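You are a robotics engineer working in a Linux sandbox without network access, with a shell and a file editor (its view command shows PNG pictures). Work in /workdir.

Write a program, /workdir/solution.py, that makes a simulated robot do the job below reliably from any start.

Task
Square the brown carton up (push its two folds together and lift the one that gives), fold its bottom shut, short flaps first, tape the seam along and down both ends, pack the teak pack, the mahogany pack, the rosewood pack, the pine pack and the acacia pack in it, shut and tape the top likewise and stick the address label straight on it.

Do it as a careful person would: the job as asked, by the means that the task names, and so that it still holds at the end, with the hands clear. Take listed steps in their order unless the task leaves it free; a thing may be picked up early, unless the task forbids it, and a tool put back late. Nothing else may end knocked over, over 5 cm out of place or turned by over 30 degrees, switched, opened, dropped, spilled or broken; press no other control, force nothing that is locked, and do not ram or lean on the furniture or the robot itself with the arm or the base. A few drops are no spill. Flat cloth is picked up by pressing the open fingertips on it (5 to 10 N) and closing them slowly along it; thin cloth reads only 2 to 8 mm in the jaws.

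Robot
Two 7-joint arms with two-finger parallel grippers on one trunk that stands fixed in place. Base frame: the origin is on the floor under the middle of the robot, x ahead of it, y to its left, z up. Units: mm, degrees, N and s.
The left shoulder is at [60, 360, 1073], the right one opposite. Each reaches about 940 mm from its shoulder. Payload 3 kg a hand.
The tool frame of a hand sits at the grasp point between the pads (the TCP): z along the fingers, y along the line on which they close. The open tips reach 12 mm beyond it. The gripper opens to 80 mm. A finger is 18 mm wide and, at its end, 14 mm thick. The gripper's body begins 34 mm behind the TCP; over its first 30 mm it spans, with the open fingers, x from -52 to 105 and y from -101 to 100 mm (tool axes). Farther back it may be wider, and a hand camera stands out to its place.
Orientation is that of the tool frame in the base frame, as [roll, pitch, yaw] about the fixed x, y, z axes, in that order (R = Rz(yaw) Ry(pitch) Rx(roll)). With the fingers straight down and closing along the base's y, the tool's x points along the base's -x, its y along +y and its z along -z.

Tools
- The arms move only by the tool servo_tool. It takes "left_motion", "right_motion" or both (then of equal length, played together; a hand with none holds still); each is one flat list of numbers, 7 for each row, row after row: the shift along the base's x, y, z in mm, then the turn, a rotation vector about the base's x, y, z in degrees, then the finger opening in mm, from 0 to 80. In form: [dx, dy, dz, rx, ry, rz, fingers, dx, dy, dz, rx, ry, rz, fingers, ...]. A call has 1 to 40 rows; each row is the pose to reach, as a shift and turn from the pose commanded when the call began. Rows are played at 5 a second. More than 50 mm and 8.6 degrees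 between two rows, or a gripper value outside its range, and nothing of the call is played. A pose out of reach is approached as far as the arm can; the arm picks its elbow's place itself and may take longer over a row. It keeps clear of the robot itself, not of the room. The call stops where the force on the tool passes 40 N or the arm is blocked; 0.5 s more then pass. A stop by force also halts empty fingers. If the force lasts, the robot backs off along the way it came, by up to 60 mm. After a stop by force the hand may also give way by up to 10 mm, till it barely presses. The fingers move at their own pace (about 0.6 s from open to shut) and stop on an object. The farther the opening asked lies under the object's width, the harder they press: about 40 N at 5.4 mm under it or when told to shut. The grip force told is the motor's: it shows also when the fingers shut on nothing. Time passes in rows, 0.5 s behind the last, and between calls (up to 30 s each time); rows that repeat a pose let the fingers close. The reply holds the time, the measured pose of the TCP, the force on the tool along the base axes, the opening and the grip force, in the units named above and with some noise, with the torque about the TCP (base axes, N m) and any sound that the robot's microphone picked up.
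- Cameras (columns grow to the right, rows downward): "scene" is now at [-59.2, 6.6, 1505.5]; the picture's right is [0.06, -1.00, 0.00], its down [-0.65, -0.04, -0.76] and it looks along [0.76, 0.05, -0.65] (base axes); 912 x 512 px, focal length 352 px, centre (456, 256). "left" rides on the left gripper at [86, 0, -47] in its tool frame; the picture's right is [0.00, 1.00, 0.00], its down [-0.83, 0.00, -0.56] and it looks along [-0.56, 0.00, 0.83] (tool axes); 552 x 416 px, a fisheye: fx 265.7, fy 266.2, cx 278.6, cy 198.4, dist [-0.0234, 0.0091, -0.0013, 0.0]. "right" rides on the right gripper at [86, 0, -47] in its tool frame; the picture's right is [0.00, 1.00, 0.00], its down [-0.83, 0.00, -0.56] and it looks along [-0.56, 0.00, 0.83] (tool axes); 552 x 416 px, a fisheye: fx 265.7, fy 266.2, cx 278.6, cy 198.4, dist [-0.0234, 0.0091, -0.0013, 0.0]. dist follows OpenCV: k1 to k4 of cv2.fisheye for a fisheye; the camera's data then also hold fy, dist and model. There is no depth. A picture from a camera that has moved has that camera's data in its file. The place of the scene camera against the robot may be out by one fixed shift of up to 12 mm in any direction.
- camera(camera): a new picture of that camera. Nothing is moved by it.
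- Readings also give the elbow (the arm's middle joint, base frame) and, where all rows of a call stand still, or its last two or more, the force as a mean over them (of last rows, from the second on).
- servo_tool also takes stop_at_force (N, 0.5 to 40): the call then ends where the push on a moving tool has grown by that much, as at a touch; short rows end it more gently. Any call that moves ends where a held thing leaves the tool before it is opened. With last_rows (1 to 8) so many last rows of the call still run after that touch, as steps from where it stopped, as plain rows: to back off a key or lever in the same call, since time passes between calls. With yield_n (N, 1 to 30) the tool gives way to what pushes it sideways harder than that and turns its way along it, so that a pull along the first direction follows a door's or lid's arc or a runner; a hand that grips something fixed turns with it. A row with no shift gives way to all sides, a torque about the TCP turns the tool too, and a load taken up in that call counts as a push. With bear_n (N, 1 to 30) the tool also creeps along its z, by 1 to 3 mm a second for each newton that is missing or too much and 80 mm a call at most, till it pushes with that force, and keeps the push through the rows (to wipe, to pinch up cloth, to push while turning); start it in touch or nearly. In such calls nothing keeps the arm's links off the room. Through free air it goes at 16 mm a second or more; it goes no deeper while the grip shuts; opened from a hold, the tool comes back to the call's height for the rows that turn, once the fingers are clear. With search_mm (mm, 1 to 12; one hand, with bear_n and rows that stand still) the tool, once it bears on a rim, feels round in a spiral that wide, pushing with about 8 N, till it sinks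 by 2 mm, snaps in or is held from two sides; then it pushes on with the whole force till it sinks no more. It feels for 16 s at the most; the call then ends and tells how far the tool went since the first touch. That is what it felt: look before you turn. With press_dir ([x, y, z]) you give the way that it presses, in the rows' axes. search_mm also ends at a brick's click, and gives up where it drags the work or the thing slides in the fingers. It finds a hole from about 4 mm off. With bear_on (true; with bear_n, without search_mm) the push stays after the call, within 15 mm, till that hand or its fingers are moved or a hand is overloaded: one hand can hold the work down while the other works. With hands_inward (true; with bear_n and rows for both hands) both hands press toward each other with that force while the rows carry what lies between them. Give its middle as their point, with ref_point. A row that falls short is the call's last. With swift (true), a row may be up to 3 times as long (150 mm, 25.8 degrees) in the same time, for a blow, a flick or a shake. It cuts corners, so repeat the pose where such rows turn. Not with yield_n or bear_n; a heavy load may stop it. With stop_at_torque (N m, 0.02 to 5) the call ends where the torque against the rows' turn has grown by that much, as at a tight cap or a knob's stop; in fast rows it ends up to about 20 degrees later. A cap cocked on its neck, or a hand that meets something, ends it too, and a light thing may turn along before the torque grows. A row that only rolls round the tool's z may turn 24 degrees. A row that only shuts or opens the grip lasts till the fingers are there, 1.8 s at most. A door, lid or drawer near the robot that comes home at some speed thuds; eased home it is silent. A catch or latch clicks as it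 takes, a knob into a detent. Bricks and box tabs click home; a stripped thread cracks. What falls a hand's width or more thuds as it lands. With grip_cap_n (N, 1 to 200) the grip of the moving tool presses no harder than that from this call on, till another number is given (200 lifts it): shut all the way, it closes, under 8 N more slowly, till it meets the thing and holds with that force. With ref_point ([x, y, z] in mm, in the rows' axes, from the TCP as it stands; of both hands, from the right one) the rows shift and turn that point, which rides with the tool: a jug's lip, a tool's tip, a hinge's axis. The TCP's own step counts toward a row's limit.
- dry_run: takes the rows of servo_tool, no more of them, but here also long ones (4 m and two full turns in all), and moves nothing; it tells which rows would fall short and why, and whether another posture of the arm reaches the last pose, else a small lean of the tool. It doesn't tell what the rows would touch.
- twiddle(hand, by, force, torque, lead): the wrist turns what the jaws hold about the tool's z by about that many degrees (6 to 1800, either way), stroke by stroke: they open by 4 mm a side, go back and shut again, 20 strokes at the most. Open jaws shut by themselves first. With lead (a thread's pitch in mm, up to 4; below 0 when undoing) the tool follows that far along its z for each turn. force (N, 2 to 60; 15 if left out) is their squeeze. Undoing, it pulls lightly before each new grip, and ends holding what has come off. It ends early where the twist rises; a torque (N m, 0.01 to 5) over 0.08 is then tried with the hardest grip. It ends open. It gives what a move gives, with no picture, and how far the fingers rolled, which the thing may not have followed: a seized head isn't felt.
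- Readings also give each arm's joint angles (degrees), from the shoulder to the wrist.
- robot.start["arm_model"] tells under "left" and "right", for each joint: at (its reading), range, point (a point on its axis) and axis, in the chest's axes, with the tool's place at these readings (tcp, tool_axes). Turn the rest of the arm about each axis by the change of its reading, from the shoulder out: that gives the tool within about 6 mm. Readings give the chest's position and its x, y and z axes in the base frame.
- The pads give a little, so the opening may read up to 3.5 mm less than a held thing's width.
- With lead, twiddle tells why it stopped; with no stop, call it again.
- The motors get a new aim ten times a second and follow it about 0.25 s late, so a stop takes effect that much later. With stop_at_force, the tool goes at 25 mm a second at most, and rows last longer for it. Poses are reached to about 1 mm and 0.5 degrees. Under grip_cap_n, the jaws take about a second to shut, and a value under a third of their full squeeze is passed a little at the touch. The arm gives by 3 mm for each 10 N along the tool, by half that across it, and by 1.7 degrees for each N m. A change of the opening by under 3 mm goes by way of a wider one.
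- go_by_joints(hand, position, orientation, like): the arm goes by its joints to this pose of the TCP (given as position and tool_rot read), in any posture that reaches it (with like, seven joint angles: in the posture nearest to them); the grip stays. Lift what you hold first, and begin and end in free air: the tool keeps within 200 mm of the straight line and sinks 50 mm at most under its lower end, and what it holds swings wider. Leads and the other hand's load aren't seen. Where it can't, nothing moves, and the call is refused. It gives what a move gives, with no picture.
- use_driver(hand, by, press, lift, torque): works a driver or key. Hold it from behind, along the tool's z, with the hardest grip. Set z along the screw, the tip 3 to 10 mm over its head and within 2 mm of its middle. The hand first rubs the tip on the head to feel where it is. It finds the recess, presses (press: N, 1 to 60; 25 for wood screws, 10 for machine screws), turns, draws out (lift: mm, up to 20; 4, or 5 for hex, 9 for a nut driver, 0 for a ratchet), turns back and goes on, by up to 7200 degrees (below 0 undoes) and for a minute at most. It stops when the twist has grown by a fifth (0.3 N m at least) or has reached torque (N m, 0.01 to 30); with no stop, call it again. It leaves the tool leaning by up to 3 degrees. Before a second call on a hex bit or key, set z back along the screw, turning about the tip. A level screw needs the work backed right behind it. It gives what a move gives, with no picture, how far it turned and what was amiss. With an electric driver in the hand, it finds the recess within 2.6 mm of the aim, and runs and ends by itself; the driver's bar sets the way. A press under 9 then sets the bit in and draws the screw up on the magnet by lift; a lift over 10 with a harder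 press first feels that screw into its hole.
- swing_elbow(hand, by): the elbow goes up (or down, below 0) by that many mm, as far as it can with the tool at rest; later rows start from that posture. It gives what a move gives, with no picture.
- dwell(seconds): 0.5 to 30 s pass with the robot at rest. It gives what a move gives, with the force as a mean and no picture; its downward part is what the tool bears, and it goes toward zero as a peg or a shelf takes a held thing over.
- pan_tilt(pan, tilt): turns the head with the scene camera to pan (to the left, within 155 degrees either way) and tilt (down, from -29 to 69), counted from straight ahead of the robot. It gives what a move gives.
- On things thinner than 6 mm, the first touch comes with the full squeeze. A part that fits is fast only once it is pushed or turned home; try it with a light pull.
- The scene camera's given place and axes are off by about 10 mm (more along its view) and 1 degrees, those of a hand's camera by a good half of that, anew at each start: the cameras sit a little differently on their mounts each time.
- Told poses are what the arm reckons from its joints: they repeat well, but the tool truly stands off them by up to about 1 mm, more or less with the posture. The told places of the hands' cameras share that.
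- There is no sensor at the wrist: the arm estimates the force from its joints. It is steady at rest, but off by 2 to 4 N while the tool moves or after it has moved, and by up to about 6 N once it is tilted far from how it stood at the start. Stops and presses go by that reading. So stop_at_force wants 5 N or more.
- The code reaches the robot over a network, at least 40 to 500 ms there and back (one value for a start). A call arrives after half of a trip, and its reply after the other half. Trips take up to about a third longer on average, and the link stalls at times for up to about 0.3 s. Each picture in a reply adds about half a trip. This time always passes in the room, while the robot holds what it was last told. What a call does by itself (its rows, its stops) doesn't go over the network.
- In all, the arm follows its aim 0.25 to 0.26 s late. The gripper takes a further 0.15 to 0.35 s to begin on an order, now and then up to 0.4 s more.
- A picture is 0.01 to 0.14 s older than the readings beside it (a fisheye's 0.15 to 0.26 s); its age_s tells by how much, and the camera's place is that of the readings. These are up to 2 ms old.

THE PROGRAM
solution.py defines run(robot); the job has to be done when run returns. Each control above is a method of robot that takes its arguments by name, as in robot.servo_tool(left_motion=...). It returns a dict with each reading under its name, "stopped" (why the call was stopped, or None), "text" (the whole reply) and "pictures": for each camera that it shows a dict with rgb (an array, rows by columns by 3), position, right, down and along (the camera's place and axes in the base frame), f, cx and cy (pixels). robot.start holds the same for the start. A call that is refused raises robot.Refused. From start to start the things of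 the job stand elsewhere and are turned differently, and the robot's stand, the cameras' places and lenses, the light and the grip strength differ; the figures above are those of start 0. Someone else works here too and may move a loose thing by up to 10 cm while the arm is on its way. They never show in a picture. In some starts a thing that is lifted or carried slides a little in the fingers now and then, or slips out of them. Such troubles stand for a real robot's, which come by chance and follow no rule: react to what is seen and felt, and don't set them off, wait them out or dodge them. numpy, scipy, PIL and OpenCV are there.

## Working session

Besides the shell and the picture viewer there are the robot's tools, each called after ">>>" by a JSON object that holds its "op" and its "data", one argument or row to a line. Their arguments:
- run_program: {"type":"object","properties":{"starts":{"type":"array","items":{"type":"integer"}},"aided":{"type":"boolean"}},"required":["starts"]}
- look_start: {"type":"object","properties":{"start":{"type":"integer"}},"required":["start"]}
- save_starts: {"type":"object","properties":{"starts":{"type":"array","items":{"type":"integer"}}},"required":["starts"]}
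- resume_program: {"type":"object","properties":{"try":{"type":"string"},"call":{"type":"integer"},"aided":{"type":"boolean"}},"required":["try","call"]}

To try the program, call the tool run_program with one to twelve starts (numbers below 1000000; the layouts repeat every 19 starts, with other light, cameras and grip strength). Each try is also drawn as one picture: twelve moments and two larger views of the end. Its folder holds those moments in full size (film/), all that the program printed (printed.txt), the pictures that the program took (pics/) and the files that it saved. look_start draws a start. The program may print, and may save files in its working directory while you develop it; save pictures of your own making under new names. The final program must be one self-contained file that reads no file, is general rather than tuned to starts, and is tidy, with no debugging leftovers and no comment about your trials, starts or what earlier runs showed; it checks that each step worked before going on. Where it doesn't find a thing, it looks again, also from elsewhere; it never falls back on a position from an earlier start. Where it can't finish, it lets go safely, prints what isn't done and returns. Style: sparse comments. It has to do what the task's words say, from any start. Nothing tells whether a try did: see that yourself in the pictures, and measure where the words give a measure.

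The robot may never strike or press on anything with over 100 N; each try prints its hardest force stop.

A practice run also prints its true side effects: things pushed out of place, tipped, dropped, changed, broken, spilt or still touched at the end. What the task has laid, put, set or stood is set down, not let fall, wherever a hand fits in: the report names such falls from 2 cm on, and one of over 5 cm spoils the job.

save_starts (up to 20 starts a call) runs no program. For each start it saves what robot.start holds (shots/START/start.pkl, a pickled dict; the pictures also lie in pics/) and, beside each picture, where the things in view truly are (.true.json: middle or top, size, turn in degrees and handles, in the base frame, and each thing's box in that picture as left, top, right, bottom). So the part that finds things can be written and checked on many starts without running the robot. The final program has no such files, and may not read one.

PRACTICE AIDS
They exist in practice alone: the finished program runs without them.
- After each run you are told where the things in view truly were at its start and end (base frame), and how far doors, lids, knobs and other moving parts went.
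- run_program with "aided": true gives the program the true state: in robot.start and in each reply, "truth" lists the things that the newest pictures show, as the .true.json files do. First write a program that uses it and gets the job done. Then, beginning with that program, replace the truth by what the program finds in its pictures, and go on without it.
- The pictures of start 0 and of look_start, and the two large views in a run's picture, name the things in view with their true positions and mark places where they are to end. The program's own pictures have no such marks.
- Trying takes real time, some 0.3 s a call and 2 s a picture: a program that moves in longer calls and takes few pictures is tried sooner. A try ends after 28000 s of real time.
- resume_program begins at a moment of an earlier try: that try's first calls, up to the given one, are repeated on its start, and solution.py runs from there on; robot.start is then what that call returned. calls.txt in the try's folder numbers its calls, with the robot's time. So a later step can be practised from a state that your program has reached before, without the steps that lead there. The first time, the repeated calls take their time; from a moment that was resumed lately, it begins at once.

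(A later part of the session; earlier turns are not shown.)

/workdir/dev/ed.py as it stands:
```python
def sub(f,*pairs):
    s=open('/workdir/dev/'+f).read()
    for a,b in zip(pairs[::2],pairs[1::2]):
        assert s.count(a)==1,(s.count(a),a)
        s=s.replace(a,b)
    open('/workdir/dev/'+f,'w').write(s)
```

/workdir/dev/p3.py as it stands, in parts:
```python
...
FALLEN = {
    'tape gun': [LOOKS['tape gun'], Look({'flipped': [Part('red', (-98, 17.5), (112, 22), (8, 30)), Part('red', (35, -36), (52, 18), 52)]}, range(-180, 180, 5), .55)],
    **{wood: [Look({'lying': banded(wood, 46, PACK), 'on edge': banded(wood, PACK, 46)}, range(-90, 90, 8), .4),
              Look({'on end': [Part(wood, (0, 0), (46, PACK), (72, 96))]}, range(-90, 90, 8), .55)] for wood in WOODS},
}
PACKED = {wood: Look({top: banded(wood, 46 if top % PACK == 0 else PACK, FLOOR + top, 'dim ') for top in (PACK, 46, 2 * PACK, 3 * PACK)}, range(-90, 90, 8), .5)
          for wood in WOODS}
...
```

```bash
cd /workdir/dev; sed -n 481,1000p p3.py
```

```text
        return rot(np.cross(at - self.b.shoulder[h], Z), lerp(self.b.span(h, at), [770, 870], [0, 28]))

    def awry(self, gun):
        return gun.shape == 'flipped' or abs(wrap(gun.yaw - bearing(gun.at - self.b.shoulder['right']))) > 80

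    def gun_shift(self, gun, walls):
        """The least shift of the gun that leaves the hand room on its handle."""
        tall = footprint('label', *self.seen['label']) + walls
        hand = on_gun(gun, -62, -17, 0)

        def cost(d):
            free = room([patch(hand + d, gun.yaw, (45, 101))], tall) + (0 if d.any() else 4)
            beyond = max(0, self.b.span('right', hand + d) - NEAR, self.b.span('right', gun.at + d) - 835) + max(0, 590 - (gun.at + d)[0])
            return norm(d) + 6 * (max(0, 8 - free) + beyond) + 9 * max(0, 5 - room(footprint('tape gun', gun.at + d, *gun[1:]), tall)) * d.any()
        return min((heading(gun.yaw + t) * d for t in range(0, 360, 30) for d in range(0, 101, 10)), key=cost)

    def see_gun(self):
        def behind(at, yaw):
            out = bearing(at - self.b.shoulder['right'])
            yaw = out + np.clip(wrap(yaw - out), -60, 60)
            return {'right': eye_pose(at - heading(yaw) * max(125, self.b.span('right', at) - 680) + Z * 235, yaw, 0)}
        return self.locate('tape gun', behind, 950)

    def slide_gun(self, gun, by):
        """Slides the gun under the fingertips, which press on the middle of its roll."""
        b, hub = self.b, on_gun(gun, 35.5, 9.5, HUB if gun.shape == 'lying' else HUB + 4)
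        out = bearing(hub - b.shoulder['right'])
        turn = max(range(-75, 76, 25), key=lambda t: min(15, room([patch(p, out + t, (75, 101), (-25, 0)) for p in (hub, hub + by)], self.box.base)) - abs(t) / 10)
        R = self.lean('right', max(hub, hub + by, key=lambda p: b.span('right', p))) @ frame(-Z, -heading(out + turn))
        pose = hub + Z * (A(9, 32, 0) @ np.abs(R[2])) - R[:, 2] * 12, R, 36
        b.reach(950, right=up(pose, 60))
        b.mv('right', up(pose, 8), step=25)
        depth = self.bear(pose, Z, 4.5)
        b.mv('right', shifted(pose, by - Z * depth), step=6, hold=1)
        b.mv('right', shifted(pose, by + Z * 60), step=25)
        self.seen['tape gun'] = gun._replace(at=gun.at + by)

    def gun_spot(self, shape):
        spot = Found(A(640, self.gun_home[1], TABLE), 0, shape, 1)
        return spot._replace(at=spot.at + self.gun_shift(spot, self.box.base))

    def on_handle(self, gun, u, to, turn):
        """The upright hand on the handle, the way round from which its wrist can make that turn."""
        at = on_gun(gun, u, -17.5, 29 if gun.shape == 'lying' else 18)
        return min(((at, frame(-Z, heading(gun.yaw + k)), 50) for k in (0, 180)),
                   key=lambda pose: max(abs(self.b.roll('right', p) + 45) for p in (pose, (to, turn @ pose[1]))))

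    def grip_gun(self, pose, cap=200):
        b = self.b
        self.fallen.add('tape gun')
        b.reach(950, right=up(pose, 45))
        b.mv('right', pose, hold=1, stop_at_force=15)
        b.mv('right', (None, None, 0), hold=3 if cap > 40 else 6, grip_cap_n=cap)
        if not 18 < b.gap('right') < 26:
            b.grip('right', 60)
            raise Trouble("the gun's handle isn't between the fingers")

    def put_gun(self, pose, gun):
        b = self.b
        b.mv('right', up(pose, 16)[:2], step=6)
        with contextlib.suppress(Trouble):
            b.mv('right', up(pose, 1)[:2], step=2.5, hold=1, stop_at_force=12)
        b.grip('right', 50)
        self.seen['tape gun'] = gun
        b.mv('right', up(b.aim['right'], 60), step=25)

    def turn_gun(self, gun):
        """Carries the gun to a free spot and lays it there with its handle toward the robot."""
        b, spot, Q = self.b, self.gun_spot(gun.shape), rot(Z, -gun.yaw)
        pose = self.on_handle(gun, -75, spot.at, Q)
        to = turned(pose, gun.at, Q, spot.at - gun.at)
        self.grip_gun(pose)
        b.mv('right', up(pose, 150)[:2], step=12)
        b.reach(1080, right=up(to, 130)[:2])
        self.put_gun(to, spot)

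    def flip_gun(self, gun):
        """Lifts the gun by its handle's end, so that it swings down in a light grip, turns it and lays it down hub up."""
        b, spot, length, Q = self.b, self.gun_spot('lying'), 292, rot(Z, 180 - gun.yaw)
        nose = on_gun(spot, length - 140, -17.5, 0)
        pose = self.on_handle(gun, -140, nose + Z * length, Q)
        try:
            self.grip_gun(pose, 12)
            b.mv('right', (on_gun(gun, -90, -17.5, 200),), (on_gun(gun, -40, -17.5, length + 25),), (nose - X * 60 + Z * (length + 25),), step=15)
            b.mv('right', (None, Q @ pose[1]), turn=6)
            b.mv('right', *[(nose + rot(Y, -t) @ A(29 * ramp(t, 5, 45), 0, length), rot(Y, lerp(t, [10, 90], [-25, 0])) @ Q @ pose[1]) for t in range(10, 91, 5)],
                 step=12, hold=1)
            b.grip('right', 50)
        finally:
            b.mv('right', (None,), grip_cap_n=200)
        self.seen['tape gun'] = spot

    def ready_gun(self):
        """Sees to it that the gun lies hub up, with room for the hand."""
        for tries in range(7, -1, -1):
            gun = self.see_gun()
            by, end = self.gun_shift(gun, self.box.base), on_gun(gun, -140, -17, 0)
            end_free = room([patch(end, gun.yaw, (35, 101))], footprint('label', *self.seen['label']) + self.box.base) > 5
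            if gun.shape == 'flipped' and end_free and self.b.span('right', end) < NEAR - 30:
                self.flip_gun(gun)
            elif by.any() and tries > 3:
                self.slide_gun(gun, by * 1.1)
            elif self.awry(gun):
                self.turn_gun(gun)
            else:
                return gun
        raise Trouble("the gun doesn't lie as it should")

    def bear(self, pose, normal, give):
        """Presses the right hand on a face till the arm gives by that much; tells how far past the pose its aim then is."""
        depth = give
        for _ in range(6):
            self.b.mv('right', shifted(pose, -normal * depth), step=3, hold=2)
            short = give - self.b.give('right') @ normal
            if abs(short) < .8:
                return depth
            depth += 1.1 * short
        raise Trouble("the hand doesn't feel what it should bear on")

    def lay_strip(self, box, roller, begin, whole):
        b, end = self.b, BASE[0] + 13
        sink = self.bear(roller(begin, 13, -10), Z, 4.2)
        if whole:
            b.mv('right', roller(15, 13 - sink, -10), step=8, hold=1)
            expect('rip' in b.sounds, "the tape doesn't take")
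            b.mv('left', seam_hold(box, 5), shifted(seam_hold(box, 40), box.s * 25), shifted(seam_hold(box, 60), box.s * 30 + box.n * 150),
                 side_hold(box, 50, 45), side_hold(box, 8), step=30)
            b.mv('left', side_hold(box, -6), step=3, hold=1)
            sink += self.bear(roller(15, 17.2 - sink, -10), Z, 4.2) - 4.2
        b.mv('right', roller(end - 18, 13 - sink, -10), step=8, hold=1)
        r = 18.5 - sink
        try:
            b.mv('right', *[roller(BASE[0] + r * sin(a), r * cos(a), -10 - 80 * a / 90) for a in (0, 22, 45, 68, 90)], roller(BASE[0] + r, -9, -90))
            wall = BASE[0] + r - 1.5
            wall -= self.bear(roller(wall, -9, -90), box.s, 3.6)
            b.mv('right', roller(wall, -47, -90), step=4, hold=2)
            b.sounds.clear()
            b.mv('right', roller(wall + 9, -49, -75), roller(wall + 8, -52, -60), roller(wall + 5, -54, -48))
            for a, lean in ((1.5, -42), (-2.5, -40), (-6.5, -38)):
                if 'snap' not in b.sounds:
                    b.mv('right', roller(wall + a, -54, lean), step=4, turn=3, hold=1)
        finally:
            if b.holds('right'):
                b.mv('right', shifted(b.aim['right'], box.s * 36), roller(end + 30, 60, -30), step=25)

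    def tape(self, whole):
        """Lays a strip toward the robot and down the near end: over the whole seam, or from its last third."""
        b, box = self.b, self.see_box().facing(SEAM)
        self.box, begin = box, -88 if whole else 35
        hold = seam_hold if whole else side_hold

        def roller(a, z, lean):
            u, w = box.s * sin(lean) - Z * cos(lean), box.s * cos(lean) + Z * sin(lean)
            return gun_grip(u, w, box.top + box.s * a + Z * z - u * 179 - w * 33)

        if self.strip_cut and self.taped(box, begin):
            return
        gun = self.ready_gun()
        self.gun_rest = self.gun_rest or gun
        self.grip_gun(gun_pick(gun))
        rest = gun_pick(self.gun_rest)[:2]
        beside = shifted(roller(-20, 60, -20), -box.n * 190)
        level = A(650, beside[0][1] - 60, max(1060, beside[0][2])), rest[1]
        back = [level]
        try:
            b.mv('right', up(b.aim['right'], 60), step=10)
            b.mv('right', at_height(b.aim['right'], 960), level)
            b.reach(box.top[2] + 130, left=hold(box, 70))
            b.mv('left', hold(box, 8), step=10)
            b.mv('left', hold(box, -6), step=3)
            b.mv('right', beside, roller(begin, 60, -10))
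            back = [shifted(roller(100, 70, -25), -box.n * 120), beside, level]
            b.mv('right', roller(begin, 24, -10), step=15)
            b.sounds.clear()
            self.lay_strip(box, roller, begin, whole)
            self.strip_cut = True
        finally:
            if b.holds('right'):
                b.mv('right', up(b.aim['right'], 15), *back)
                b.mv('left', at_height(b.aim['left'], box.top[2] + 130), step=30)
                b.mv('right', at_height(rest, 960), up(rest, 50))
                self.put_gun(rest, self.gun_rest)
                self.gun_rest = None
        expect(self.taped(box, begin), "the tape doesn't cover the seam and the end")

    def taped(self, box, begin):
        self.strip_cut = False
        self.b.reach(box.top[2] + 110, left=PARK['left'], right=eye_pose(box.top + box.s * 250 + Z * 190, SEAM - 180, -8))
        cam = self.b.shoot('right')
        lines = (plane(box.top, box.n, box.s, (-55, -11, 11, 55), np.arange(begin + 25, LONG - 5, 3)),
                 plane(box.top + box.s * BASE[0], box.n, -Z, (-55, -11, 11, 55), np.arange(10, 40, 2)))
        return all(np.mean(yellow[:, 1:3].min(1) - yellow[:, ::3].mean(1) > .12) > .85 for line in lines for yellow in [cam.at(cam.tint[2], line)])

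    def tidy(self):
        gun = self.see_gun()
        if self.awry(gun):
            gun = self.ready_gun()
        if norm(self.gun_home - gun.at) > 25:
            self.slide_gun(gun, self.gun_home - gun.at)
        self.b.park()

    # Packing

    def pack_grip(self, h, at, yaw):
        return min(((at + Z * 25, frame(-Z, heading(yaw + k)), 66) for k in (0, 180)), key=lambda p: abs(self.b.roll(h, p) + 20))

    def hand_room(self, h, at, facing, more=0):
        """What the hand and wrist cover, up to the flaps' height, with the camera on the side they are facing."""
        return [patch(at, facing, half, (shift, 0)) for half, shift in (((32, 102 + more), 0), ((80, 40 + more), 27))] + \
               [patch(at, bearing(at - self.b.shoulder[h]), (100, 58), (-45, 0))]

    def pack_room(self, h, at, yaw, more=0):
        return self.hand_room(h, at, bearing(self.pack_grip(h, at, yaw)[1][:, 0]), more)

    def box_place(self, keep_free, others, h=None):
        """The nearest place to slide the carton to that leaves these patches free and, for a hand, is in its reach."""
        box = self.box.facing(90)
        for c in [box.c] + sorted((A(x, y, TABLE) for x in (645, 675) for y in range(-160, 321, 20)), key=lambda c: norm(c - box.c)):
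            moved = c is not box.c
            base = [patch(c, 90, BASE)] if moved else box.base
            if (not h or self.b.span(h, c + X * 30) < NEAR - 10 * moved) and room(base, keep_free) > 6 + 10 * moved:
                if not moved or room([patch(p, 90, BASE) for p in np.linspace(c, box.c, 6, endpoint=False)], others) > min(10, room(box.base, others)):
                    return c

    def plan_pack(self, wood):
        """Which hand takes the pack, whereto it is drawn first if it lies badly, and where the carton has to stand for that."""
        at, yaw, shape, _ = self.seen[wood]
        others, plans = self.others(wood), []
        hands = sorted((h for h in HANDS if self.b.span(h, at) < 910), key=lambda h: self.b.span(h, at))
        for h in hands:
            c = self.box_place(self.pack_room(h, at, yaw, 40 * (shape in STANDING)), self.others(), h)
            if c is not None and (shape in STANDING or self.b.span(h, at) < NEAR + 8 and room([patch(at, yaw, (10, 48))], others) > 0):
                return h, None, c
        for h in hands:
            for to, ways in self.draws(h, at):
                way = room([patch(p, yaw, (48, 23)) for p in np.linspace(to, at, 6, endpoint=False)], others)
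                fingers = room([patch(to, yaw, (14, 50))], others)
                cost = 3 * norm(to - at) + 20 * max(0, 15 - way) + 20 * max(0, 10 - fingers)
                if way > -25 and to[0] > 600 and all(cost < plan[0] for plan in plans):
                    then = self.box_place(self.pack_room(h, to, yaw), others, h)
                    for R, covered in ways if then is not None else ():
                        c = self.box_place(covered + [patch(to, yaw, (48, 23))], self.others())
                        if c is not None:
                            plans.append((cost + norm(c - self.box.c) + norm(then - c), h, (to, R), c))
        expect(plans, f'the {wood} pack is out of reach')
        return min(plans, key=lambda p: p[0])[1:]

    def draws(self, h, at):
        """Places to slide a pack to, each with the ways to hold the hand for it and what it then covers."""
        b, S = self.b, self.b.shoulder[h] * FLAT + Z * TABLE
        out, far = bearing(at - S), b.span(h, at) - NEAR
        places = [S + heading(out + turn) * (NEAR - r) for turn in range(-10, 11, 2) for r in (12, 45, 90)]
        if far > 0:
            tilt = lerp(far, [10, 50, 80, 105], [8, 18, 30, 42])
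            R = frame(-Z * cos(tilt) + heading(out) * sin(tilt), heading(out))
            return [(to, [(R, [patch(p, out, (60 + back, wide), (-back, 0)) for p in (at, to) for back, wide in ((far / 3, 102), (far * 1.35, 80))])])
                    for to in places]
        places += [at + heading(t) * d for d in (40, 80, 120) for t in range(0, 360, 45)]
        leaning = {facing: frame(-Z * cos(18) - heading(facing) * sin(18), heading(facing)) for facing in range(0, 360, 90)}
        return [(to, [(R, [q for p in (at, to) for q in self.hand_room(h, p + heading(facing) * 20, facing)]) for facing, R in leaning.items()
                      if all(b.span(h, p + heading(facing) * 90) < NEAR and abs(b.roll(h, (p, R)) + 45) < 150 for p in (at, to))])
                for to in places if b.span(h, to) < NEAR - 10]

    def draw_in(self, h, at, to, R):
        """Slides a pack under the fingertips."""
        b = self.b
        out = unit((at - b.shoulder[h]) * FLAT) * (b.span(h, at) > NEAR)

        def tip(p, z): return p + Z * (PACK + z) - R @ A(-9 * np.sign(R[2, 0]), 0, 12), R, 6

        b.reach(985, **{h: tip(at - out * 90, 200)})
        b.mv(h, tip(at - out * 60, 80), tip(at - out * 15, 25), step=25)
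        b.mv(h, tip(at, 6), tip(at, -4), step=4, hold=1)
        b.mv(h, tip(to, -4), step=10, hold=1)
        b.mv(h, tip(to, 10), tip(to - out * 20, 200), step=25)

    def topple(self, h, wood):
        """Tips a standing pack over by its upper edge, to the side with more room."""
        b, (at, yaw, shape, _) = self.b, self.seen[wood]
        height, R = STANDING[shape], self.lean(h, at) @ self.pack_grip(h, at, yaw)[1]

        def free(side):
            lands = at + side * (14 + height / 2)
            return min(room([patch(lands, yaw, (48, height / 2))], self.others(wood) + self.box.base), lands[0] - 600, NEAR - b.span(h, lands) + 60)
        side = max((heading(yaw + 90), heading(yaw - 90)), key=free)

        def tip(t, z=-2.5):
            return at + side * (28 - 7 * cos(t) + height * sin(t)) + Z * (7 * sin(t) + height * cos(t) + z) - R[:, 2] * 12, R, 0

        b.reach(985, **{h: tip(0, 30)})
        b.mv(h, tip(0, 6), tip(0), *map(tip, range(0, 41, 5)), step=4)
        b.mv(h, shifted(tip(40, 15), side * 25), tip(40, 120), step=15)
        self.seen[wood] = Found(at + side * (14 + height / 2), yaw + 90 * (shape == 'on end'), 'lying', 1)

    def see_pack(self, h, wood):
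        def afar(at, _):
            out = bearing(at - self.b.shoulder[h])
            return {h: eye_pose(at - heading(out) * max(110, self.b.span(h, at) - 660) + Z * 310, out, 0)}

        self.b.park(*set(HANDS) - {h})
        return self.locate(wood, afar, 985)

    def pack(self, wood):
        b = self.b
        self.see_box()
        if wood in self.fallen:
            self.arrange(min(HANDS, key=lambda h: b.span(h, self.box.c)), wood, None)
            if wood in self.seen:
                self.see_pack(min(HANDS, key=lambda h: b.span(h, self.seen[wood].at)), wood)
        for _ in range(10):
            if wood not in self.seen:
                return
            before, (h, draw, c) = self.seen[wood], self.plan_pack(wood)
            if norm(c - self.box.c):
                self.swing(90, c)
                continue
            found = self.see_pack(h, wood)
            if norm(found.at - before.at) > 8 or found.shape != before.shape:
                continue
            if found.shape in STANDING:
                self.topple(h, wood)
            elif draw is None:
                self.move_pack(h, wood)
            else:
                self.draw_in(h, found.at, *draw)
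                self.seen[wood] = found._replace(at=draw[0])
                self.see_pack(h, wood)
        raise Trouble(f"the {wood} pack doesn't come within reach")

    def move_pack(self, h, wood):
        b, (at, yaw, *_) = self.b, self.seen[wood]
        pick = self.pack_grip(h, at, yaw)
        b.reach(975, **{h: up(pick, 100)})
        found = find([b.shoot(h)], LOOKS[wood], at, 130)
        self.seen[wood] = found or self.seen[wood]
        if found and norm(found.at - at) < 12 and abs(wrap(found.yaw - yaw, 180)) < 10:
            pick = turned(pick, at, rot(Z, wrap(found.yaw - yaw, 180)), found.at - at)
            b.mv(h, up(pick, 30))
            b.mv(h, pick, hold=1, stop_at_force=15)
            b.grip(h, 0, hold=3)
            expect(41 < b.gap(h) < 50, f"the {wood} pack isn't between the fingers")
            self.fallen.add(wood)
            b.mv(h, up(pick, 50)[:2], step=12)
            self.stow(h, wood, pick[:2])

    def inside(self, h, a, z, opening=None, off=26.5, lean=0):
        """The hand in the open carton, by a toward the end that is farther from its arm."""
        box = self.box.facing(90)
        inward = box.s * INWARD[h]
        return box.c + box.n * off + inward * a + Z * z, frame(-Z + inward * sin(lerp(a, [17, 26], [0, 8])) - box.n * sin(lean), -box.n), opening

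    def enter(self, h, opening=None):
        inside = functools.partial(self.inside, h)
        self.b.reach(975, **{h: inside(0, 215, opening, off=12, lean=6)})
        self.b.mv(h, inside(0, 146, off=12, lean=6), inside(0, 146, off=33, lean=6), inside(0, 118, off=31, lean=3), step=5, stop_at_force=12)

    def stow(self, h, wood, pick):
        b = self.b
        try:
            self.enter(h)
        except Trouble:
            if b.holds(h):
                b.reach(975, **{h: up(pick, 30)})
                b.mv(h, pick, step=8, hold=1)
                b.grip(h, 66)
            else:
                self.seen[wood] = self.seen[wood]._replace(at=(b.pos(h) * .7 + pick[0] * .3) * FLAT + Z * TABLE)
            raise
        self.arrange(h, wood, self.deposit(h))

    def deposit(self, h):
        """The first two packs go to the carton's ends, the others on a stack between them: that leaves the short flaps room to bend."""
        b, inside = self.b, functools.partial(self.inside, h)
        end = self.free_ends[0] * INWARD[h] if self.free_ends and not self.stack else 0
        a, low = (0, 26, -21)[end], max(34, FLOOR + 25 + self.stack)
        with contextlib.suppress(Trouble):
            b.mv(h, inside(0, max(70, low + 12)), inside(a, low + 12), step=12, hold=1)
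            b.mv(h, inside(a, low), step=4, hold=1)
        held = b.holds(h)
        b.grip(h, 58)
        if end and held:
            b.mv(h, inside(a, 55))
            self.shove(h, end, 73, 34)
        b.mv(h, inside(0, b.aim[h][0][2] - TABLE + 2), inside(0, 235), step=30)
        return Found(inside(95 * end, 0)[0], self.box.yaw + 90, self.stack + PACK, held)

    def shove(self, h, end, reach, z):
        """Pushes a pack toward an end with a finger's back, so far from the middle."""
        b, inside = self.b, functools.partial(self.inside, h)
        back, on = (-19, min(17, reach - 14)) if end > 0 else (26, -min(19, reach - 14))
        with contextlib.suppress(Trouble):
            b.mv(h, inside(back, z + 21, 0), step=20, hold=2)
            b.mv(h, inside(back, z), inside(on, z), step=8)
            b.mv(h, *[inside(on, z, np.clip(2 * (reach - 14 - abs(on)), 0, opening)) for opening in (20, 40, 60, 72, 80)], hold=2)
        b.mv(h, inside(0, z + 2, min(60, b.aim[h][2])))

    def arrange(self, h, wood, laid):
        """Looks for a pack in the carton and, as far as the hand gets at it, brings it to its place; laid is where it was let go of."""
        b, box, inside = self.b, self.box.facing(90), functools.partial(self.inside, h)
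        inward, middle = box.s * INWARD[h], inside(0, 0)[0]
        for tries in (3, 2, 1, 0):
            b.park(*set(HANDS) - {h})
            if norm(b.aim[h][0] - inside(0, 235)[0]) > 5:
                b.reach(975, **{h: inside(0, 235, 80)})
            cam = brightened(b.shoot(h), b.mount[h], plane(box.c + Z * 7, box.s, box.n, range(-115, 116, 5), range(-20, 81, 5)))
            found = find([cam], PACKED[wood], box.c, (70, 105))
            if not (found or laid):
                return
            at, yaw, top, _ = found or laid
            u, a, outline = heading(yaw), (at - middle) @ inward, [patch(at, yaw, (48, 23))]
            half, end = 48 * abs(u @ box.s) + 23 * abs(u @ box.n), 1 if a > 0 else -1
            aside, free = room(outline, [patch(middle, box.yaw, (21, 46))]) > 0, end * INWARD[h] in self.free_ends
            pinch = at + u * np.clip((middle - at) @ u, -35, 35) - middle
            if not (found and tries) or aside and (abs(a) + half > 100 or not free):
                break
            if abs(a) < 14 and top == self.stack + PACK and laid and laid.score and not self.free_ends:
                break
            if abs(u @ box.s) < .45 and abs(pinch @ box.n) < 8 and -34 < pinch @ inward < 39 and top % PACK == 0:
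                laid = self.regrip(h, np.clip(pinch @ inward, -21, 26), max(34, FLOOR + top - 3)) or found._replace(score=0)
            elif not self.stack:
                beside = room(outline, [patch(inside(-19 if end > 0 else 26, 0)[0], box.yaw, (14, 9))]) > 2
                self.enter(h, 0)
                self.shove(h, end, min(73, 119 - 2 * half - 46 * (not free)), 34 if beside else FLOOR + top + 11)
                b.mv(h, inside(0, 235), step=30)
                laid = found
            else:
                break
        if not aside:
            self.stack = max(self.stack, top)
        elif free:
            self.free_ends.remove(end * INWARD[h])
        del self.seen[wood]

    def regrip(self, h, a, z):
        b, inside = self.b, functools.partial(self.inside, h)
        self.enter(h, 80)
        with contextlib.suppress(Trouble):
            b.mv(h, inside(a, 118), inside(a, z), hold=1, stop_at_force=12)
            b.grip(h, 0, hold=3)
            expect(41 < b.gap(h) < 50, "the pack isn't between the fingers")
            b.mv(h, inside(a, max(z, FLOOR + 25 + self.stack) + 14), step=8)
            return self.deposit(h)
        b.grip(h, 80)
        b.mv(h, inside(a, 118), inside(0, 118), inside(0, 235), step=20)

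    # Labelling

    def label(self):
        b = self.b
        if self.box.c[1] > 75:
            self.choose_place([SEAM])
            self.spin(self.box.yaw)
        for tries in (1, 0):
            box = self.see_box().facing(SEAM)
            look = Look({'stuck': [Part('pale', (0, 0), LABEL, box.top[2] + 1 - TABLE)]}, range(-90, 90, 3), .6)
            stuck = find([b.shoot(h) for h in HANDS], look, box.c, 90)
            if stuck or not tries:
                break
            self.lay_label(box)
        expect(stuck and abs(wrap(stuck.yaw - box.yaw, 180)) < 8, "the label isn't straight on the carton")
        u = heading(wrap(stuck.yaw, 180))

        def dab(a, w, z):
            return label_grip(stuck.at * FLAT + u * a + np.cross(Z, u) * w + Z * (box.top[2] + z), u, 90, -1, 0)

        b.park('left')
        b.reach(960, right=dab(-40, 0, 40))
        b.mv('right', dab(-40, 0, 10), step=15, hold=1)
        b.mv('right', *[dab(a, w, z) for a in (-40, 0, 40) for w in (0, 24, -24) for z in (8, 8, 4, 1, -2, -3, -3, 3, 8)])

    def lay_label(self, box):
        """Lifts and pinches the label's free end, lets it hang, sets its other end on a long flap and lays it down from there."""
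        b, third = self.b, LABEL[0] / 3

        def fingers(at, yaw):
            """Skewed so that they don't line up with the forearm."""
            off = yaw - bearing(at - b.shoulder['right'])
            side = 1 if off > 4 else -1
            return side, max(0, .8 * (32 - side * off))

        def over(at, yaw, back, z, opening, pitch):
            return label_grip(at + Z * (FEEDER + z) - heading(yaw) * back, heading(yaw), pitch, *fingers(at, yaw), opening)

        def scoop(a, opening=26, back=0):
            """The lower pad under the label's last third, which is bent up by a."""
            tip = third * A(cos(a) + .5, sin(a)) - 13 * A(cos(38), sin(38)) + (opening / 2 + 1.5) * A(-sin(38), cos(38))
            return over(*found, tip[0] + back, tip[1], opening, 38)

        b.park('left')
        found = self.locate('label', lambda *p: {'right': over(*p, 60, 130, 80, 80)}, 950)[:2]
        side, skew = fingers(*found)
        b.reach(940, right=over(*found, 80, 130, 26, 75))
        b.mv('right', over(*found, 80, 60, 26, 38), scoop(-10, back=35), step=25)
        b.mv('right', scoop(-10), step=8, hold=1)
        b.mv('right', *map(scoop, range(-5, 41, 5)), *[scoop(42, opening) for opening in (26, 20, 20, 14, 14, 9, 9, 4, 4, 4, 0)], hold=3)
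        b.mv('right', over(*found, 42, 26, 0, 38), over(*found, 50, 48, 0, 38), over(*found, 60, 110, 0, 38), step=6)
        b.mv('right', over(*found, 60, 200, 0, 75))
        u, middle = box.s * side, box.top - box.n * 43 + box.s * 40 * ramp(b.span('right', box.c), 710, 755)

        def lay(t, z=0, opening=0):
            crease = middle + u * (52 - 2 * third * cos(t)) + Z * (2 * third * sin(t) + z)
            return label_grip(crease + (Z * sin(85) - u * cos(85)) * (third - 13), u, 85, side, skew, opening)

        b.reach(995, right=lay(85, 25))
        b.mv('right', *map(lay, (85, 78, 70, 62, 54, 46, 38, 30, 22, 14, 7, 0)), step=5, hold=1)
        b.mv('right', *[shifted(lay(0, z, opening), u * 9) for z, opening in ((2, 20), (2, 20), (2, 50), (2, 50), (2, 80), (2, 80), (40, 80))], step=10)


def run(robot):
    job = Job(robot)
    steps = job.steps()
    for k, (_, step, *arguments) in enumerate(steps):
        why = job.attempt(step, *arguments)
        if why:
            print(f'Stopped: {why}. Not done:', '; '.join(name for name, *_ in steps[k:]))
            return
    print('The carton is packed, taped and labelled.')
```

```bash
cd /workdir/dev; cat dbg.py; echo ------; cat scan2.py; echo ------; cat mk2.sh; cat mkr.py; cat lg.sh; cat off.py; echo -----; cat mock.py
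```

```text
# ---- dev only
import pickle, sys
np.set_printoptions(precision=1, suppress=True, linewidth=250)
_log = open('log.txt', 'w', buffering=1)
_S = {'n': 0, 'truth': {}, 'b': None}
def L(*a): print(*a, file=_log)
def _who():
    f, out = sys._getframe(2), []
    while f:
        if f.f_code.co_name in Job.__dict__ and f.f_code.co_name != 'attempt': out.append('%s:%d' % (f.f_code.co_name, f.f_lineno))
        f = f.f_back
    return '<'.join(out[:2])
def _tell(T):
    out = []
    for t in T:
        n = t['name'].replace('brown carton', 'C')
        if 'now' in t:
            if 'flap' in n and abs(t['now']) < .5 or n in ('C back wall', 'C right wall'): continue
            out.append('%s %.1f' % (n[2:].replace(' flap', '').replace('bottom', 'B').replace('top', 'T'), t['now']))
        elif n == 'C inside': out.append('in %s %s' % (t['top'], t['yaw']))
        elif 'pack' in n and t['foot_top_z'][0] > 741: out.append('%s %s %s %s' % (n[:2], t['centre'], t['yaw'], t['tilt']))
    return '; '.join(sorted(out))
class _Spy:
    def __init__(s, r): s.r, s.start, s.Refused = r, r.start, r.Refused
    def __getattr__(s, k):
        def f(**a):
            _S['n'] += 1
            try: return getattr(s.r, k)(**a)
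            except s.Refused as e:
                L('REFUSED', k, e); _S['n'] -= 1; raise
        return f
_play = Bot.play
def _p(b, rows, **o):
    try: _play(b, rows, **o)
    except Trouble as e:
        L('  !!', e, [l[:300] for l in b.last['text'].split('\n') if 'as far as' in l or 'stopped' in l]); raise
    finally:
        L('#%d t=%.0f %s' % (_S['n'], b.last['time'], _who()), *['| %s %s g%s F%s %.1f/%.0f q%s' % (h[0], b.pos(h).round(), b.give(h), A(*b.last[h + '_contact_force']).round(), b.gap(h), b.last[h + '_grip_force'], A(*b.last[h + '_joint angles']).astype(int)) for h in rows],
          *[l for l in b.last['text'].split('\n') if l.startswith('heard')])
Bot.play = _p
_shoot = Bot.shoot
def _s(b, c):
    new = c not in b.pictures; cam = _shoot(b, c); _S['b'] = b
    if new:
        T = b.last.get('truth') or []
        _S['truth'].update({t['name']: t for t in T})
        pickle.dump({**cam.pic, 'truth': T, 'fix': b.mount.get(c), 'card': b.card.get(c)}, open('%03d%s.pkl' % (_S['n'], c[0]), 'wb'))
        L('  pic %03d%s' % (_S['n'], c[0]), _who(), _tell(T))
    return cam
Bot.shoot = _s
def _f(cams, look, at, within):
    found = _find(cams, look, at, within); shapes, yaws, _ = look
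    k = next((n for n, v in [*LOOKS.items(), *[(n, l) for n, ls in FALLEN.items() for l in ls]] if v[0] is shapes), 'label' if 'stuck' in shapes else 'box' if 85 in shapes and 3 in shapes else 'carton')
    if not found:
        score, a, y = search(cams, next(iter(shapes.values())), at, within, yaws)
        L('  find %s x%d NONE (first shape: score %.2f fit %.2f)' % (k, len(cams), score, refine(cams, next(iter(shapes.values())), a, y)[2]), a[:2], y); return found
    name, dy = {'carton': ('brown carton', 90), 'box': ('brown carton inside', 0), 'tape gun': ('red tape gun', 0), 'label': ('address label', 90)}.get(k, (k + ' pack', 0))
    t = _S['truth'].get(name)
    a = found.at + (heading(found.yaw + 90) * 85 * cos(found.shape) if k == 'carton' else 0)
    err = t and ('err', (a - A(*t.get('centre', t.get('top'))))[:2], '%.1f' % wrap(found.yaw - t['yaw'] - dy, 180))
    L('  find %s/%s x%d score %.2f fit %.2f' % (k, found.shape, len(cams), found.score, refine(cams, shapes[found.shape], *found[:2])[2]), found.at[:2], '%.1f' % found.yaw, *(err or ()))
    return found
_find, find = find, _f
_attempt = Job.attempt
def _a(j, step, *a):
    def wrapped(*a):
        L('STEP', step.__name__, a, 'call', _S['n'])
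        def plain(v): return (v.c, v.yaw, v.hinge) if isinstance(v, Box) else tuple(v) if isinstance(v, Found) else {k: plain(x) for k, x in v.items()} if isinstance(v, dict) else v
            pickle.dump({'job': {k: plain(v) for k, v in j.__dict__.items() if k != 'b'}, 'mount': j.b.mount, 'card': j.b.card}, open('state%03d.pk' % _S['n'], 'wb'))
        try: return step(*a)
        except Exception as e:
            L('TROUBLE', repr(e)); print('t=%.0f #%d %s: %s' % (j.b.last['time'], _S['n'], step.__name__, str(e)[:70])); raise
    return _attempt(j, wrapped, *a)
Job.attempt = _a
_run = run
def run(robot): _run(_Spy(robot))
------
# mock scan of the whole Job with stubbed perception (dev only)
import sys; sys.path.insert(0,'/workdir/dev')
from mock import Mock
import pickle
for f in ('p1','p2','p3'): exec(open('/workdir/dev/%s.py'%f).read())
np.set_printoptions(precision=0, suppress=True, linewidth=200)
LAY=pickle.load(open('/workdir/dev/layouts.pkl','rb'))
def margins(m,i0=0):
    w={}
    for t,q in m.trace[i0:]:
        for h in HANDS:
            a=m.arm[h]; d=np.minimum(q[h]-a.lo,a.hi-q[h]); d[3]=min(q[h][3]-30,174-q[h][3])
            if d.min()<w.get(h,(99,))[0]: w[h]=(int(d.min()),'q%d'%(d.argmin()+1))
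    return w
_expect=expect
def expect(ok,why):
    if 'out of reach' in why: _expect(ok,why)
class C: pic=None; card=None; tint=[0,0,0]
C.at=lambda s,im,P: np.zeros(P.shape[:2])
Bot.shoot=lambda b,c: C()
Bot.holds=lambda b,h: b.aim[h][2]==0
Bot.gap=lambda b,h: 22
Job.bear=lambda j,pose,n,g: (j.b.mv('right',shifted(pose,-n*g),step=3,hold=2),g)[1]
mount_error=lambda p: np.zeros(6); card_by_table=colour_of=lambda *a: None; Cam=lambda *a: None
W={}
_sq,_lf=Job.squeeze_folds,Job.lift_fold
def sq(j,o,yaw): _sq(j,o,yaw); W['t']=REST; W['o']=o-heading(yaw+90)*170*(cos(2)-cos(10))
def lf(j,o,yaw,t): _lf(j,o,yaw,t); W['t']=92; W['o']=j.carton
Job.squeeze_folds,Job.lift_fold=sq,lf
REST=49
def find(cams,look,at,within):
    shapes=look[0]; j=W['job']; name=next((n for n,v in LOOKS.items() if v[0] is shapes),None) or next((n for n,v in FALLEN.items() if v[0][0] is shapes),None)
    if name is None:
        if 'stuck' in shapes:
            W['stuck']=not W.get('stuck',True)
            if not W['stuck']: return None
        if 'stuck' in shapes or 3 in shapes and 85 in shapes: return Found(j.box.c,j.box.yaw,0,.7)
        yaw=W['lay']['flat carton'][1]
        return Found(W['o']-heading(yaw+90)*85*cos(W['t']),yaw,W['t'],.7)
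    return j.seen[name] if name in j.seen else Found(*W['lay'][name],'lying',.7)
def scan(n,only=None,verbose=False):
    m=Mock(n); j=Job(m); W['job']=j; lay=W['lay']={k:(A(v[0][0],v[0][1],TABLE),v[1]) for k,v in LAY[n].items()}
    if 'tape gun' not in lay: lay['tape gun']=(A(739,-276,TABLE),-7) if n==0 else (A(750,lay['flat carton'][0][1]-370,TABLE),0)
    W['t']=2; W['o']=lay['flat carton'][0]
    out=[]; W['m']=m; W['spans']=[]
    for name,step,*a in j.steps():
        i0,b0,t0=len(m.trace),len(m.bad),m.t
        try: step(*a)
        except Trouble as e: out.append('%s TROUBLE %s'%(name,e)); j.seen.pop(a[0] if a else '',None)
        W['spans'].append((name,i0,len(m.trace)))
        w=margins(m,i0); low={h:v for h,v in w.items() if v[0]<6}
        if low or len(m.bad)>b0 or verbose: out.append('  %s %.0fs %s %s'%(name,m.t-t0,low,m.bad[b0:b0+1]+m.bad[-1:] if len(m.bad)>b0 else ''))
    print('L%d t=%.0f place'%(n,m.t),j.place[:2]); print('\n'.join(out)); sys.stdout.flush()
if __name__=='__main__':
    for n in map(int,sys.argv[1:]): scan(n,verbose=len(sys.argv)==2)
------
#!/bin/bash
cd /workdir/dev; cat p1.py p2.py p3.py "$@" > ../solution.py; python3 -m py_compile ../solution.py
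import sys, base64, pickle
run, state, exp = sys.argv[1:4]
src = ''.join(open('/workdir/dev/%s' % f).read() for f in ('p1.py', 'p2.py', 'p3.py', 'dbg.py'))
blob = None if run == '-' else base64.b64encode(open('/workdir/runs/%s/state%s.pk' % (run, state), 'rb').read())
src += '''
import base64
_BLOB = %r
def run(robot):
    spy = _Spy(robot)
    if _BLOB:
        st = pickle.loads(base64.b64decode(_BLOB))
        spy.start = dict(spy.start)
        spy.start.setdefault('arm_model', {h: {'point': [[60, k * 360, 0]]} for h, k in zip(HANDS, (1, -1))})
        spy.start.setdefault('chest position', A(0, 0, 1073)); spy.start.setdefault('chest axes', np.eye(3))
    j = Job(spy)
    if _BLOB:
        j.__dict__.update(st['job']); j.box = j.box and Box(*j.box); j.b.mount, j.b.card = st['mount'], st['card']
        j.seen = {k: Found(*(*v, 'lying', 1)[:4]) for k, v in j.seen.items()}; j.gun_rest = j.gun_rest and Found(*(*j.gun_rest, 'lying', 1)[:4])
        _S['n'] = %d
    exp(j, j.b)
def rest_of(j, first):
    steps = j.steps()
    for name, step, *arguments in steps[first:]:
        why = j.attempt(step, *arguments)
        if why:
            print('Stopped', name, why); return
''' % (blob, int(sys.argv[4]) if len(sys.argv) > 4 else int(state) if run != '-' else 0) + open('/workdir/dev/' + exp).read()
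open('/workdir/solution.py', 'w').write(src); compile(src, 's', 'exec')
#!/bin/bash
# lg.sh run from-call to-call : compact log without transit moves
awk -v a=$2 -v b=$3 '/^#/{n=substr($1,2)+0} /^STEP/{n=$NF+0} /^  pic/{n=substr($2,1,3)+0} n>=a&&n<=b' /workdir/runs/$1/log.txt | grep -vE "^#[0-9]+ t=[0-9]+ (locate|see_box|survey|withdraw|take_stock)[^|]*\|" | sed -E 's/ q\[[^]]*\]//g; s/<[a-z_]+:[0-9]+//; s/\[ +/[/g; s/ +/ /g; s/\. / /g; s/\.\]/]/g' | awk '!(/^ pic/ && p){print} {p=/^ pic/}' | cut -c1-${4:-200}
import glob, os, time, json, pickle
for f in ('p1','p2','p3'): exec(open('/workdir/dev/%s.py'%f).read())
def pk(run,name): return pickle.load(open('/workdir/runs/%s/%s.pkl'%(run,name),'rb'))
def tr(pic,name): return next((t for t in pic['truth'] if t['name']==name),None)
def save(ims,cols=None,f='/workdir/pics/m.png'):
    if not isinstance(ims,list): ims=[ims]
    ims=[np.nan_to_num(i) if i.ndim==3 else np.repeat(np.nan_to_num(i)[...,None],3,2) for i in ims]
    cols=cols or len(ims); h=max(i.shape[0] for i in ims); w=max(i.shape[1] for i in ims)
    W=np.zeros((h*((len(ims)+cols-1)//cols),w*cols,3),np.uint8)
    for k,i in enumerate(ims): W[(k//cols)*h:(k//cols)*h+i.shape[0],(k%cols)*w:(k%cols)*w+i.shape[1]]=np.clip(i,0,255)
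    cv2.imwrite(f,W[:,:,::-1])
def fixes(run):
    f='/workdir/runs/%s/fix.pkl'%run
    if not os.path.exists(f):
        pickle.dump({h:mount_error([pk(run,os.path.basename(g)[:-4]) for g in sorted(glob.glob('/workdir/runs/%s/c%s?.pkl'%(run,h)))])[0] for h in 'lr'},open(f,'wb'))
    return pickle.load(open(f,'rb'))
def truths(run,pat='*'):
    T={}
    for g in sorted(glob.glob('/workdir/runs/%s/%s.pkl'%(run,pat))):
        if 'fix' in g: continue
        for t in pickle.load(open(g,'rb')).get('truth') or []: T[t['name']]=t
    return T
def shot(n,c):
    f='/workdir/shots/%d/pics/000_%s'%(n,c); d=json.load(open(f+'.json')); d['rgb']=cv2.imread(f+'.png')[:,:,::-1].copy(); d['position']=A(*d['position']); return d
_T={}
def cam(run,name,h):
    if (run,h) not in _T:
        names=['s0'] if h=='s' else [os.path.basename(g)[:-4] for g in sorted(glob.glob('/workdir/runs/%s/c%s?.pkl'%(run,h)))]
        fx=fixes(run).get(h,np.zeros(6)); cs=[Cam(pk(run,n),fx) for n in names]
        _T[run,h]=fx,table_colour(cs,cs[0].eye[1])
    return Cam(pk(run,name),*_T[run,h])
def draw(c,parts,at,yaw,s=2,crop=True):
    im=cv2.resize(c.rgb,None,fx=s,fy=s,interpolation=cv2.INTER_CUBIC); Q=rot(Z,yaw); U=[]
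    for p in parts:
        for uv in c.px(p.outline((c.eye-at*FLAT)@Q)[0]@Q.T+at*FLAT):
            uv=(uv+.5)*s-.5; U.append(uv); cv2.circle(im,tuple(int(round(v)) for v in uv),1,(0,255,0),-1)
    lo=np.maximum(np.min(U,0)-30,0).astype(int); hi=(np.max(U,0)+30).astype(int)
    im=im[lo[1]:hi[1],lo[0]:hi[0]] if crop else im
    return im[::-1,::-1] if c.dist is not None else im
np.set_printoptions(precision=1, suppress=True, linewidth=200)
def pcam(run,name):
    p=pk(run,name); return Cam(p,p['fix'] if p['fix'] is not None else np.zeros(6),p['card'])
def tp(pic,name,dy=0):
    t=tr(pic,name); return A(*t.get('centre',t.get('top'))[:2],TABLE),t['yaw']+dy
def pics_of(run,who): return [l.split()[1] for l in open('/workdir/runs/%s/log.txt'%run) if l.startswith('  pic') and who in l.split()[2]]
-----
# kinematic stand-in for the robot (dev only)
import pickle, numpy as np
from scipy.spatial.transform import Rotation as Rot
def unit(v): return np.asarray(v,float)/np.linalg.norm(v)
exec(open('/workdir/dev/kin.py').read())
def step(arm,p,R,q,pull=0.,w=np.ones(7)):
    q=q.copy(); mid=(arm.lo+arm.hi)/2; half=(arm.hi-arm.lo)/2
    for i in range(30):
        P,Q,ax,pt=arm.fk(q)
        e=np.r_[(p-P)/1000,Rot.from_matrix(R@Q.T).as_rotvec()*.3]
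        if i and np.abs(e).max()<2e-4: break
        J=np.r_[np.cross(ax,P-pt).T/1000,ax.T*.3]
        ww=w.copy()
        for _ in range(3):
            Ji=(J*ww).T@np.linalg.inv((J*ww)@J.T+1e-5*np.eye(6))
            dq=np.degrees(Ji@e)
            if i==0 and pull: dq+=(np.eye(7)-Ji@J)@(-pull*(q-arm.rest))
            dq*=min(1,8/max(np.abs(dq).max(),1e-9))
            hit=((q+dq<arm.lo)|(q+dq>arm.hi))&(ww>0)
            if not hit.any(): break
            ww[hit]=0
        q=np.clip(q+dq,arm.lo,arm.hi)
    return q,np.linalg.norm(e[:3])*1000,np.degrees(np.linalg.norm(e[3:])/.3)
class Mock:
    class Refused(Exception): pass
    def __init__(s,n,pull=0.):
        s.start=pickle.load(open('/workdir/shots/%d/start.pkl'%n,'rb')); s.pull=pull
        s.arm={h:Arm(s.start,h) for h in ('left','right')}
        s.q={h:np.array(s.start[h+'_joint angles'],float) for h in s.arm}
        for h in s.arm: s.arm[h].rest=np.array([0,0,0,110,0,50,0.])
        s.cmd={h:s.arm[h].fk(s.q[h])[:2] for h in s.arm}; s.g={h:80 for h in s.arm}; s.t=0; s.trace=[]; s.bad=[]
    def reply(s,text=''):
        r={'time':s.t,'stopped':None,'text':text,'pictures':{}}
        for h in s.arm:
            p,R=s.cmd[h]
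            r.update({h+'_position':list(p),h+'_tool_rot':list(Rot.from_matrix(R).as_euler('xyz',degrees=True)),h+'_joint angles':list(s.q[h]),h+'_finger_gap':s.g[h],h+'_contact_force':[0,0,0],h+'_torque':[0,0,0],h+'_grip_force':0,h+'_elbow':list(s.arm[h].fk(s.q[h])[3][3])})
        return r
    def servo_tool(s,left_motion=None,right_motion=None,**k):
        M={h:np.reshape(m,(-1,7)) for h,m in (('left',left_motion),('right',right_motion)) if m is not None}
        base=dict(s.cmd)
        for i in range(len(next(iter(M.values())))):
            for h,m in M.items():
                p=base[h][0]+m[i,:3]; R=Rot.from_rotvec(m[i,3:6],degrees=True).as_matrix()@base[h][1]
                s.q[h],ep,er=step(s.arm[h],p,R,s.q[h],s.pull); s.cmd[h]=(p,R); s.g[h]=m[i,6]
                if ep>2 or er>1.5: s.bad.append((round(s.t,1),h,p.round(),round(ep),round(er),s.q[h].round()))
            s.t+=.2; s.trace.append((s.t,dict(s.q)))
        s.t+=.7
        return s.reply()
    def dwell(s,seconds): s.t+=seconds; return s.reply()
    def swing_elbow(s,hand,by):
        a=s.arm[hand]; q=s.q[hand]; z0=a.fk(q)[3][3][2]
        for i in range(150):
            P,Q,ax,pt=a.fk(q); J=np.r_[np.cross(ax,P-pt).T/1000,ax.T*.3]; N=np.linalg.svd(J)[2][-1]
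            g=(np.cross(ax[:3],pt[3]-pt[:3])[:,2]@N[:3])*np.sign(by)
            if abs(g)<4 or abs(pt[3][2]-z0)>=abs(by): break
            q2,ep,er=step(a,*s.cmd[hand],q+N*np.sign(g)*2)
            if ep>1 or (q2<=a.lo+.5).any() or (q2>=a.hi-.5).any(): break
            q=q2
        s.q[hand]=q; s.t+=1.5
        return s.reply()
```

```bash
cd /workdir/dev; cat v2.py; echo -----; cat v3.py; echo ----; cat v4.py; ls ../runs | tail -40; nproc; free -g
```

```text
exec(open('off.py').read())
import re
def pc(run,n):
    p=pk(run,n); return Cam(p,p['fix'],p['card']),p
def insides(run): return re.findall(r'pic (\d+[lr]) stow', open('/workdir/runs/%s/log.txt'%run).read())
if __name__=='__main__':
    ims=[]
    for run in ('067_start418','067_start422','067_start428'):
        for n in insides(run):
            c,p=pc(run,n); ims.append(c.rgb[0:215,130:430][::-1,::-1])
    save(ims,5)
-----
from v2 import *
import sys
def level(wood,k):
    top=FLOOR+PACK*k
    return [Part(colour,(u,0),(size,46),(top-26,top)) for colour,u,size in ((wood,-35.5,25),('white',0,47),(wood,35.5,25))]
def boxof(p):
    t=tr(p,'brown carton inside'); return Box(A(*t['top']),t['yaw'],UPRIGHT).facing(90)
def lit(p,box):
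    c=Cam(p,p['fix'])
    card=colour_of([c],plane(box.c+Z*7,box.s,box.n,range(-115,116,5),range(-20,81,5)),.4)
    gain=90/card.mean()
    return Cam({**p,'rgb':p['rgb']*np.float32(gain)},p['fix'],card*gain),card
if __name__=='__main__':
  for s in sys.argv[1:]:
    run='067_start'+s
    for wood,n in zip(WOODS,insides(run)):
        p=pk(run,n); box=boxof(p); c,card=lit(p,box); t=tr(p,wood+' pack')
        P=A(*t['centre']); u=heading(t['yaw'])
        tint=np.dstack(c.tint)
        w=np.median(c.at(tint,plane(P+Z*14,u,np.cross(Z,u),[-40,-35,-30,30,35,40],[-12,0,12])).reshape(-1,3),0)
        wh=np.median(c.at(tint,plane(P+Z*14,u,np.cross(Z,u),range(-18,19,4),range(-18,19,4))).reshape(-1,3),0)
        f=find([c],Look({k:level(wood,k) for k in (1,2,3)},range(-90,90,8),.2),box.c,(80,115))
        print(s,wood[:3],card,w.round(2).tolist() and ' '.join('%.2f'%v for v in (*w,*wh)),f and '%d %.2f %s'%(f.shape,f.score,(f.at-P)[:2]))
----
from v2 import *
import sys
from v3 import boxof
COLOURS.update({
 'band': lambda l,a,b: ramp(.5*a+.87*b,-.1,-.22)*ramp(a,.05,-.05)*ramp(l,-.3,0),
 'dim teak': lambda l,a,b: ramp(b,.12,.24)*ramp(a,.45,.33)*ramp(l,-.7,-.4),
 'dim mahogany': lambda l,a,b: ramp(a-b,.18,.36)*ramp(b,-.25,-.12),
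 'dim rosewood': lambda l,a,b: ramp(b,-.12,-.26)*ramp(a,0,.1),
 'dim pine': lambda l,a,b: ramp(l,.1,.4)*ramp(b,-.2,-.1)*ramp(a,-.01,-.06),
 'dim acacia': lambda l,a,b: ramp(l,.1,.4)*ramp(b,-.16,-.06)*ramp(a,-.07,-.02)*ramp(b,.25,.15)})
def level(wood,k):
    top=FLOOR+PACK*k
    return [Part(colour,(u,0),(size,46),top) for colour,u,size in (('dim '+wood,-35.5,25),('band',0,47),('dim '+wood,35.5,25))]
def lit(p,box):
    c=Cam(p,p['fix'])
    card=colour_of([c],plane(box.c+Z*7,box.s,box.n,range(-115,116,5),range(-20,81,5)),.4)
    gain=90/card.mean()
    return Cam({**p,'rgb':cv2.GaussianBlur(p['rgb']*np.float32(gain),(0,0),1)},p['fix'],card*gain),card
if __name__=='__main__':
  for s in sys.argv[1:]:
    run='067_start'+s; out=[]; false=[]
    ns=insides(run)
    for k,(wood,n) in enumerate(zip(WOODS,ns)):
        p=pk(run,n); box=boxof(p); c,card=lit(p,box); t=tr(p,wood+' pack')
        P=A(*t['centre'])
        f=find([c],Look({k:level(wood,k) for k in (1,2,3)},range(-90,90,8),.05),box.c,(70,105))
        out.append(f and '%d %.2f %.0f'%(f.shape,f.score,norm((f.at-P)[:2])))
        if k<4: false.append('%.2f'%max(search([c],level(WOODS[k+1],j),box.c,(70,105),range(-90,90,8))[0] for j in (1,2,3)))
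    print(s,out,'absent',false)
062_start400
062_start402
062_start403
062_start404
062_start406
062_start407
062_start410
062_start411
062_start412
062_start413
062_start414
063_start399
064_start399
065_start402
065_start404
065_start414
066_start418
066_start419
066_start420
066_start421
066_start422
066_start424
066_start427
066_start428
066_start431
066_start434
066_start435
066_start436
067_start418
067_start419
067_start420
067_start421
067_start422
067_start424
067_start427
067_start428
067_start431
067_start434
067_start435
067_start436
2
               total        used        free      shared  buff/cache   available
Mem:               3           0           3           0           0           3
Swap:              0           0           0
```

```bash
cd /workdir/dev; python3 - <<'E'
from ed import sub
sub('scan2.py', "mount_error=lambda p: np.zeros(6);", "brightened=lambda *a: None\nmount_error=lambda p: np.zeros(6);",
 "    if name is None:\n", "    if any(look is v for v in PACKED.values()): return None\n    if name is None:\n")
sub('dbg.py', "*[(n, l) for n, ls in FALLEN.items() for l in ls]]", "*PACKED.items(), *[(n, l) for n, ls in FALLEN.items() for l in ls]]")
E
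grep -n "PACKED" dbg.py scan2.py | cut -c1-200
(python3 scan2.py 0 1 2 3 4 5 6 7 8 9 > s1.txt 2>&1 &) ; time python3 scan2.py 10 11 12 13 14 15 16 17 18 > s2.txt 2>&1; sleep 20; cat s1.txt s2.txt
```

```text
dbg.py:55:    k = next((n for n, v in [*LOOKS.items(), *PACKED.items(), *[(n, l) for n, ls in FALLEN.items() for l in ls]] if v[0] is shapes), 'label' if 'stuck' in shapes else 'box' if 85 in shapes a
scan2.py:34:    if any(look is v for v in PACKED.values()): return None
L0 t=1311 place [675. -20.]

L1 t=1349 place [675.  60.]

L2 t=1374 place [675.  10.]

L3 t=1358 place [675. -20.]

L4 t=1322 place [675. -20.]

L5 t=1343 place [675. -20.]

L6 t=1378 place [675. -20.]

L7 t=1350 place [675.  40.]
  stand it bottom up 23s {'left': (0, 'q2')} 
L8 t=1413 place [675. -20.]

L9 t=1417 place [675. -10.]

L10 t=1470 place [675. -20.]

L11 t=1473 place [675. -20.]
  tape the bottom's seam and one end 117s {'right': (4, 'q4')} 
  tape the bottom's other end 81s {'right': (4, 'q4')} 
L12 t=1372 place [675. -20.]

L13 t=1444 place [675.  70.]
  tape the top's seam and one end 98s {'left': (1, 'q7')} 
L14 t=1431 place [675. -20.]

L15 t=1319 place [675. -20.]

L16 t=1405 place [675. -20.]

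L17 t=1363 place [675. -20.]

L18 t=1377 place [675. -20.]

real	0m32.084s
user	0m31.670s
sys	0m0.061s
```

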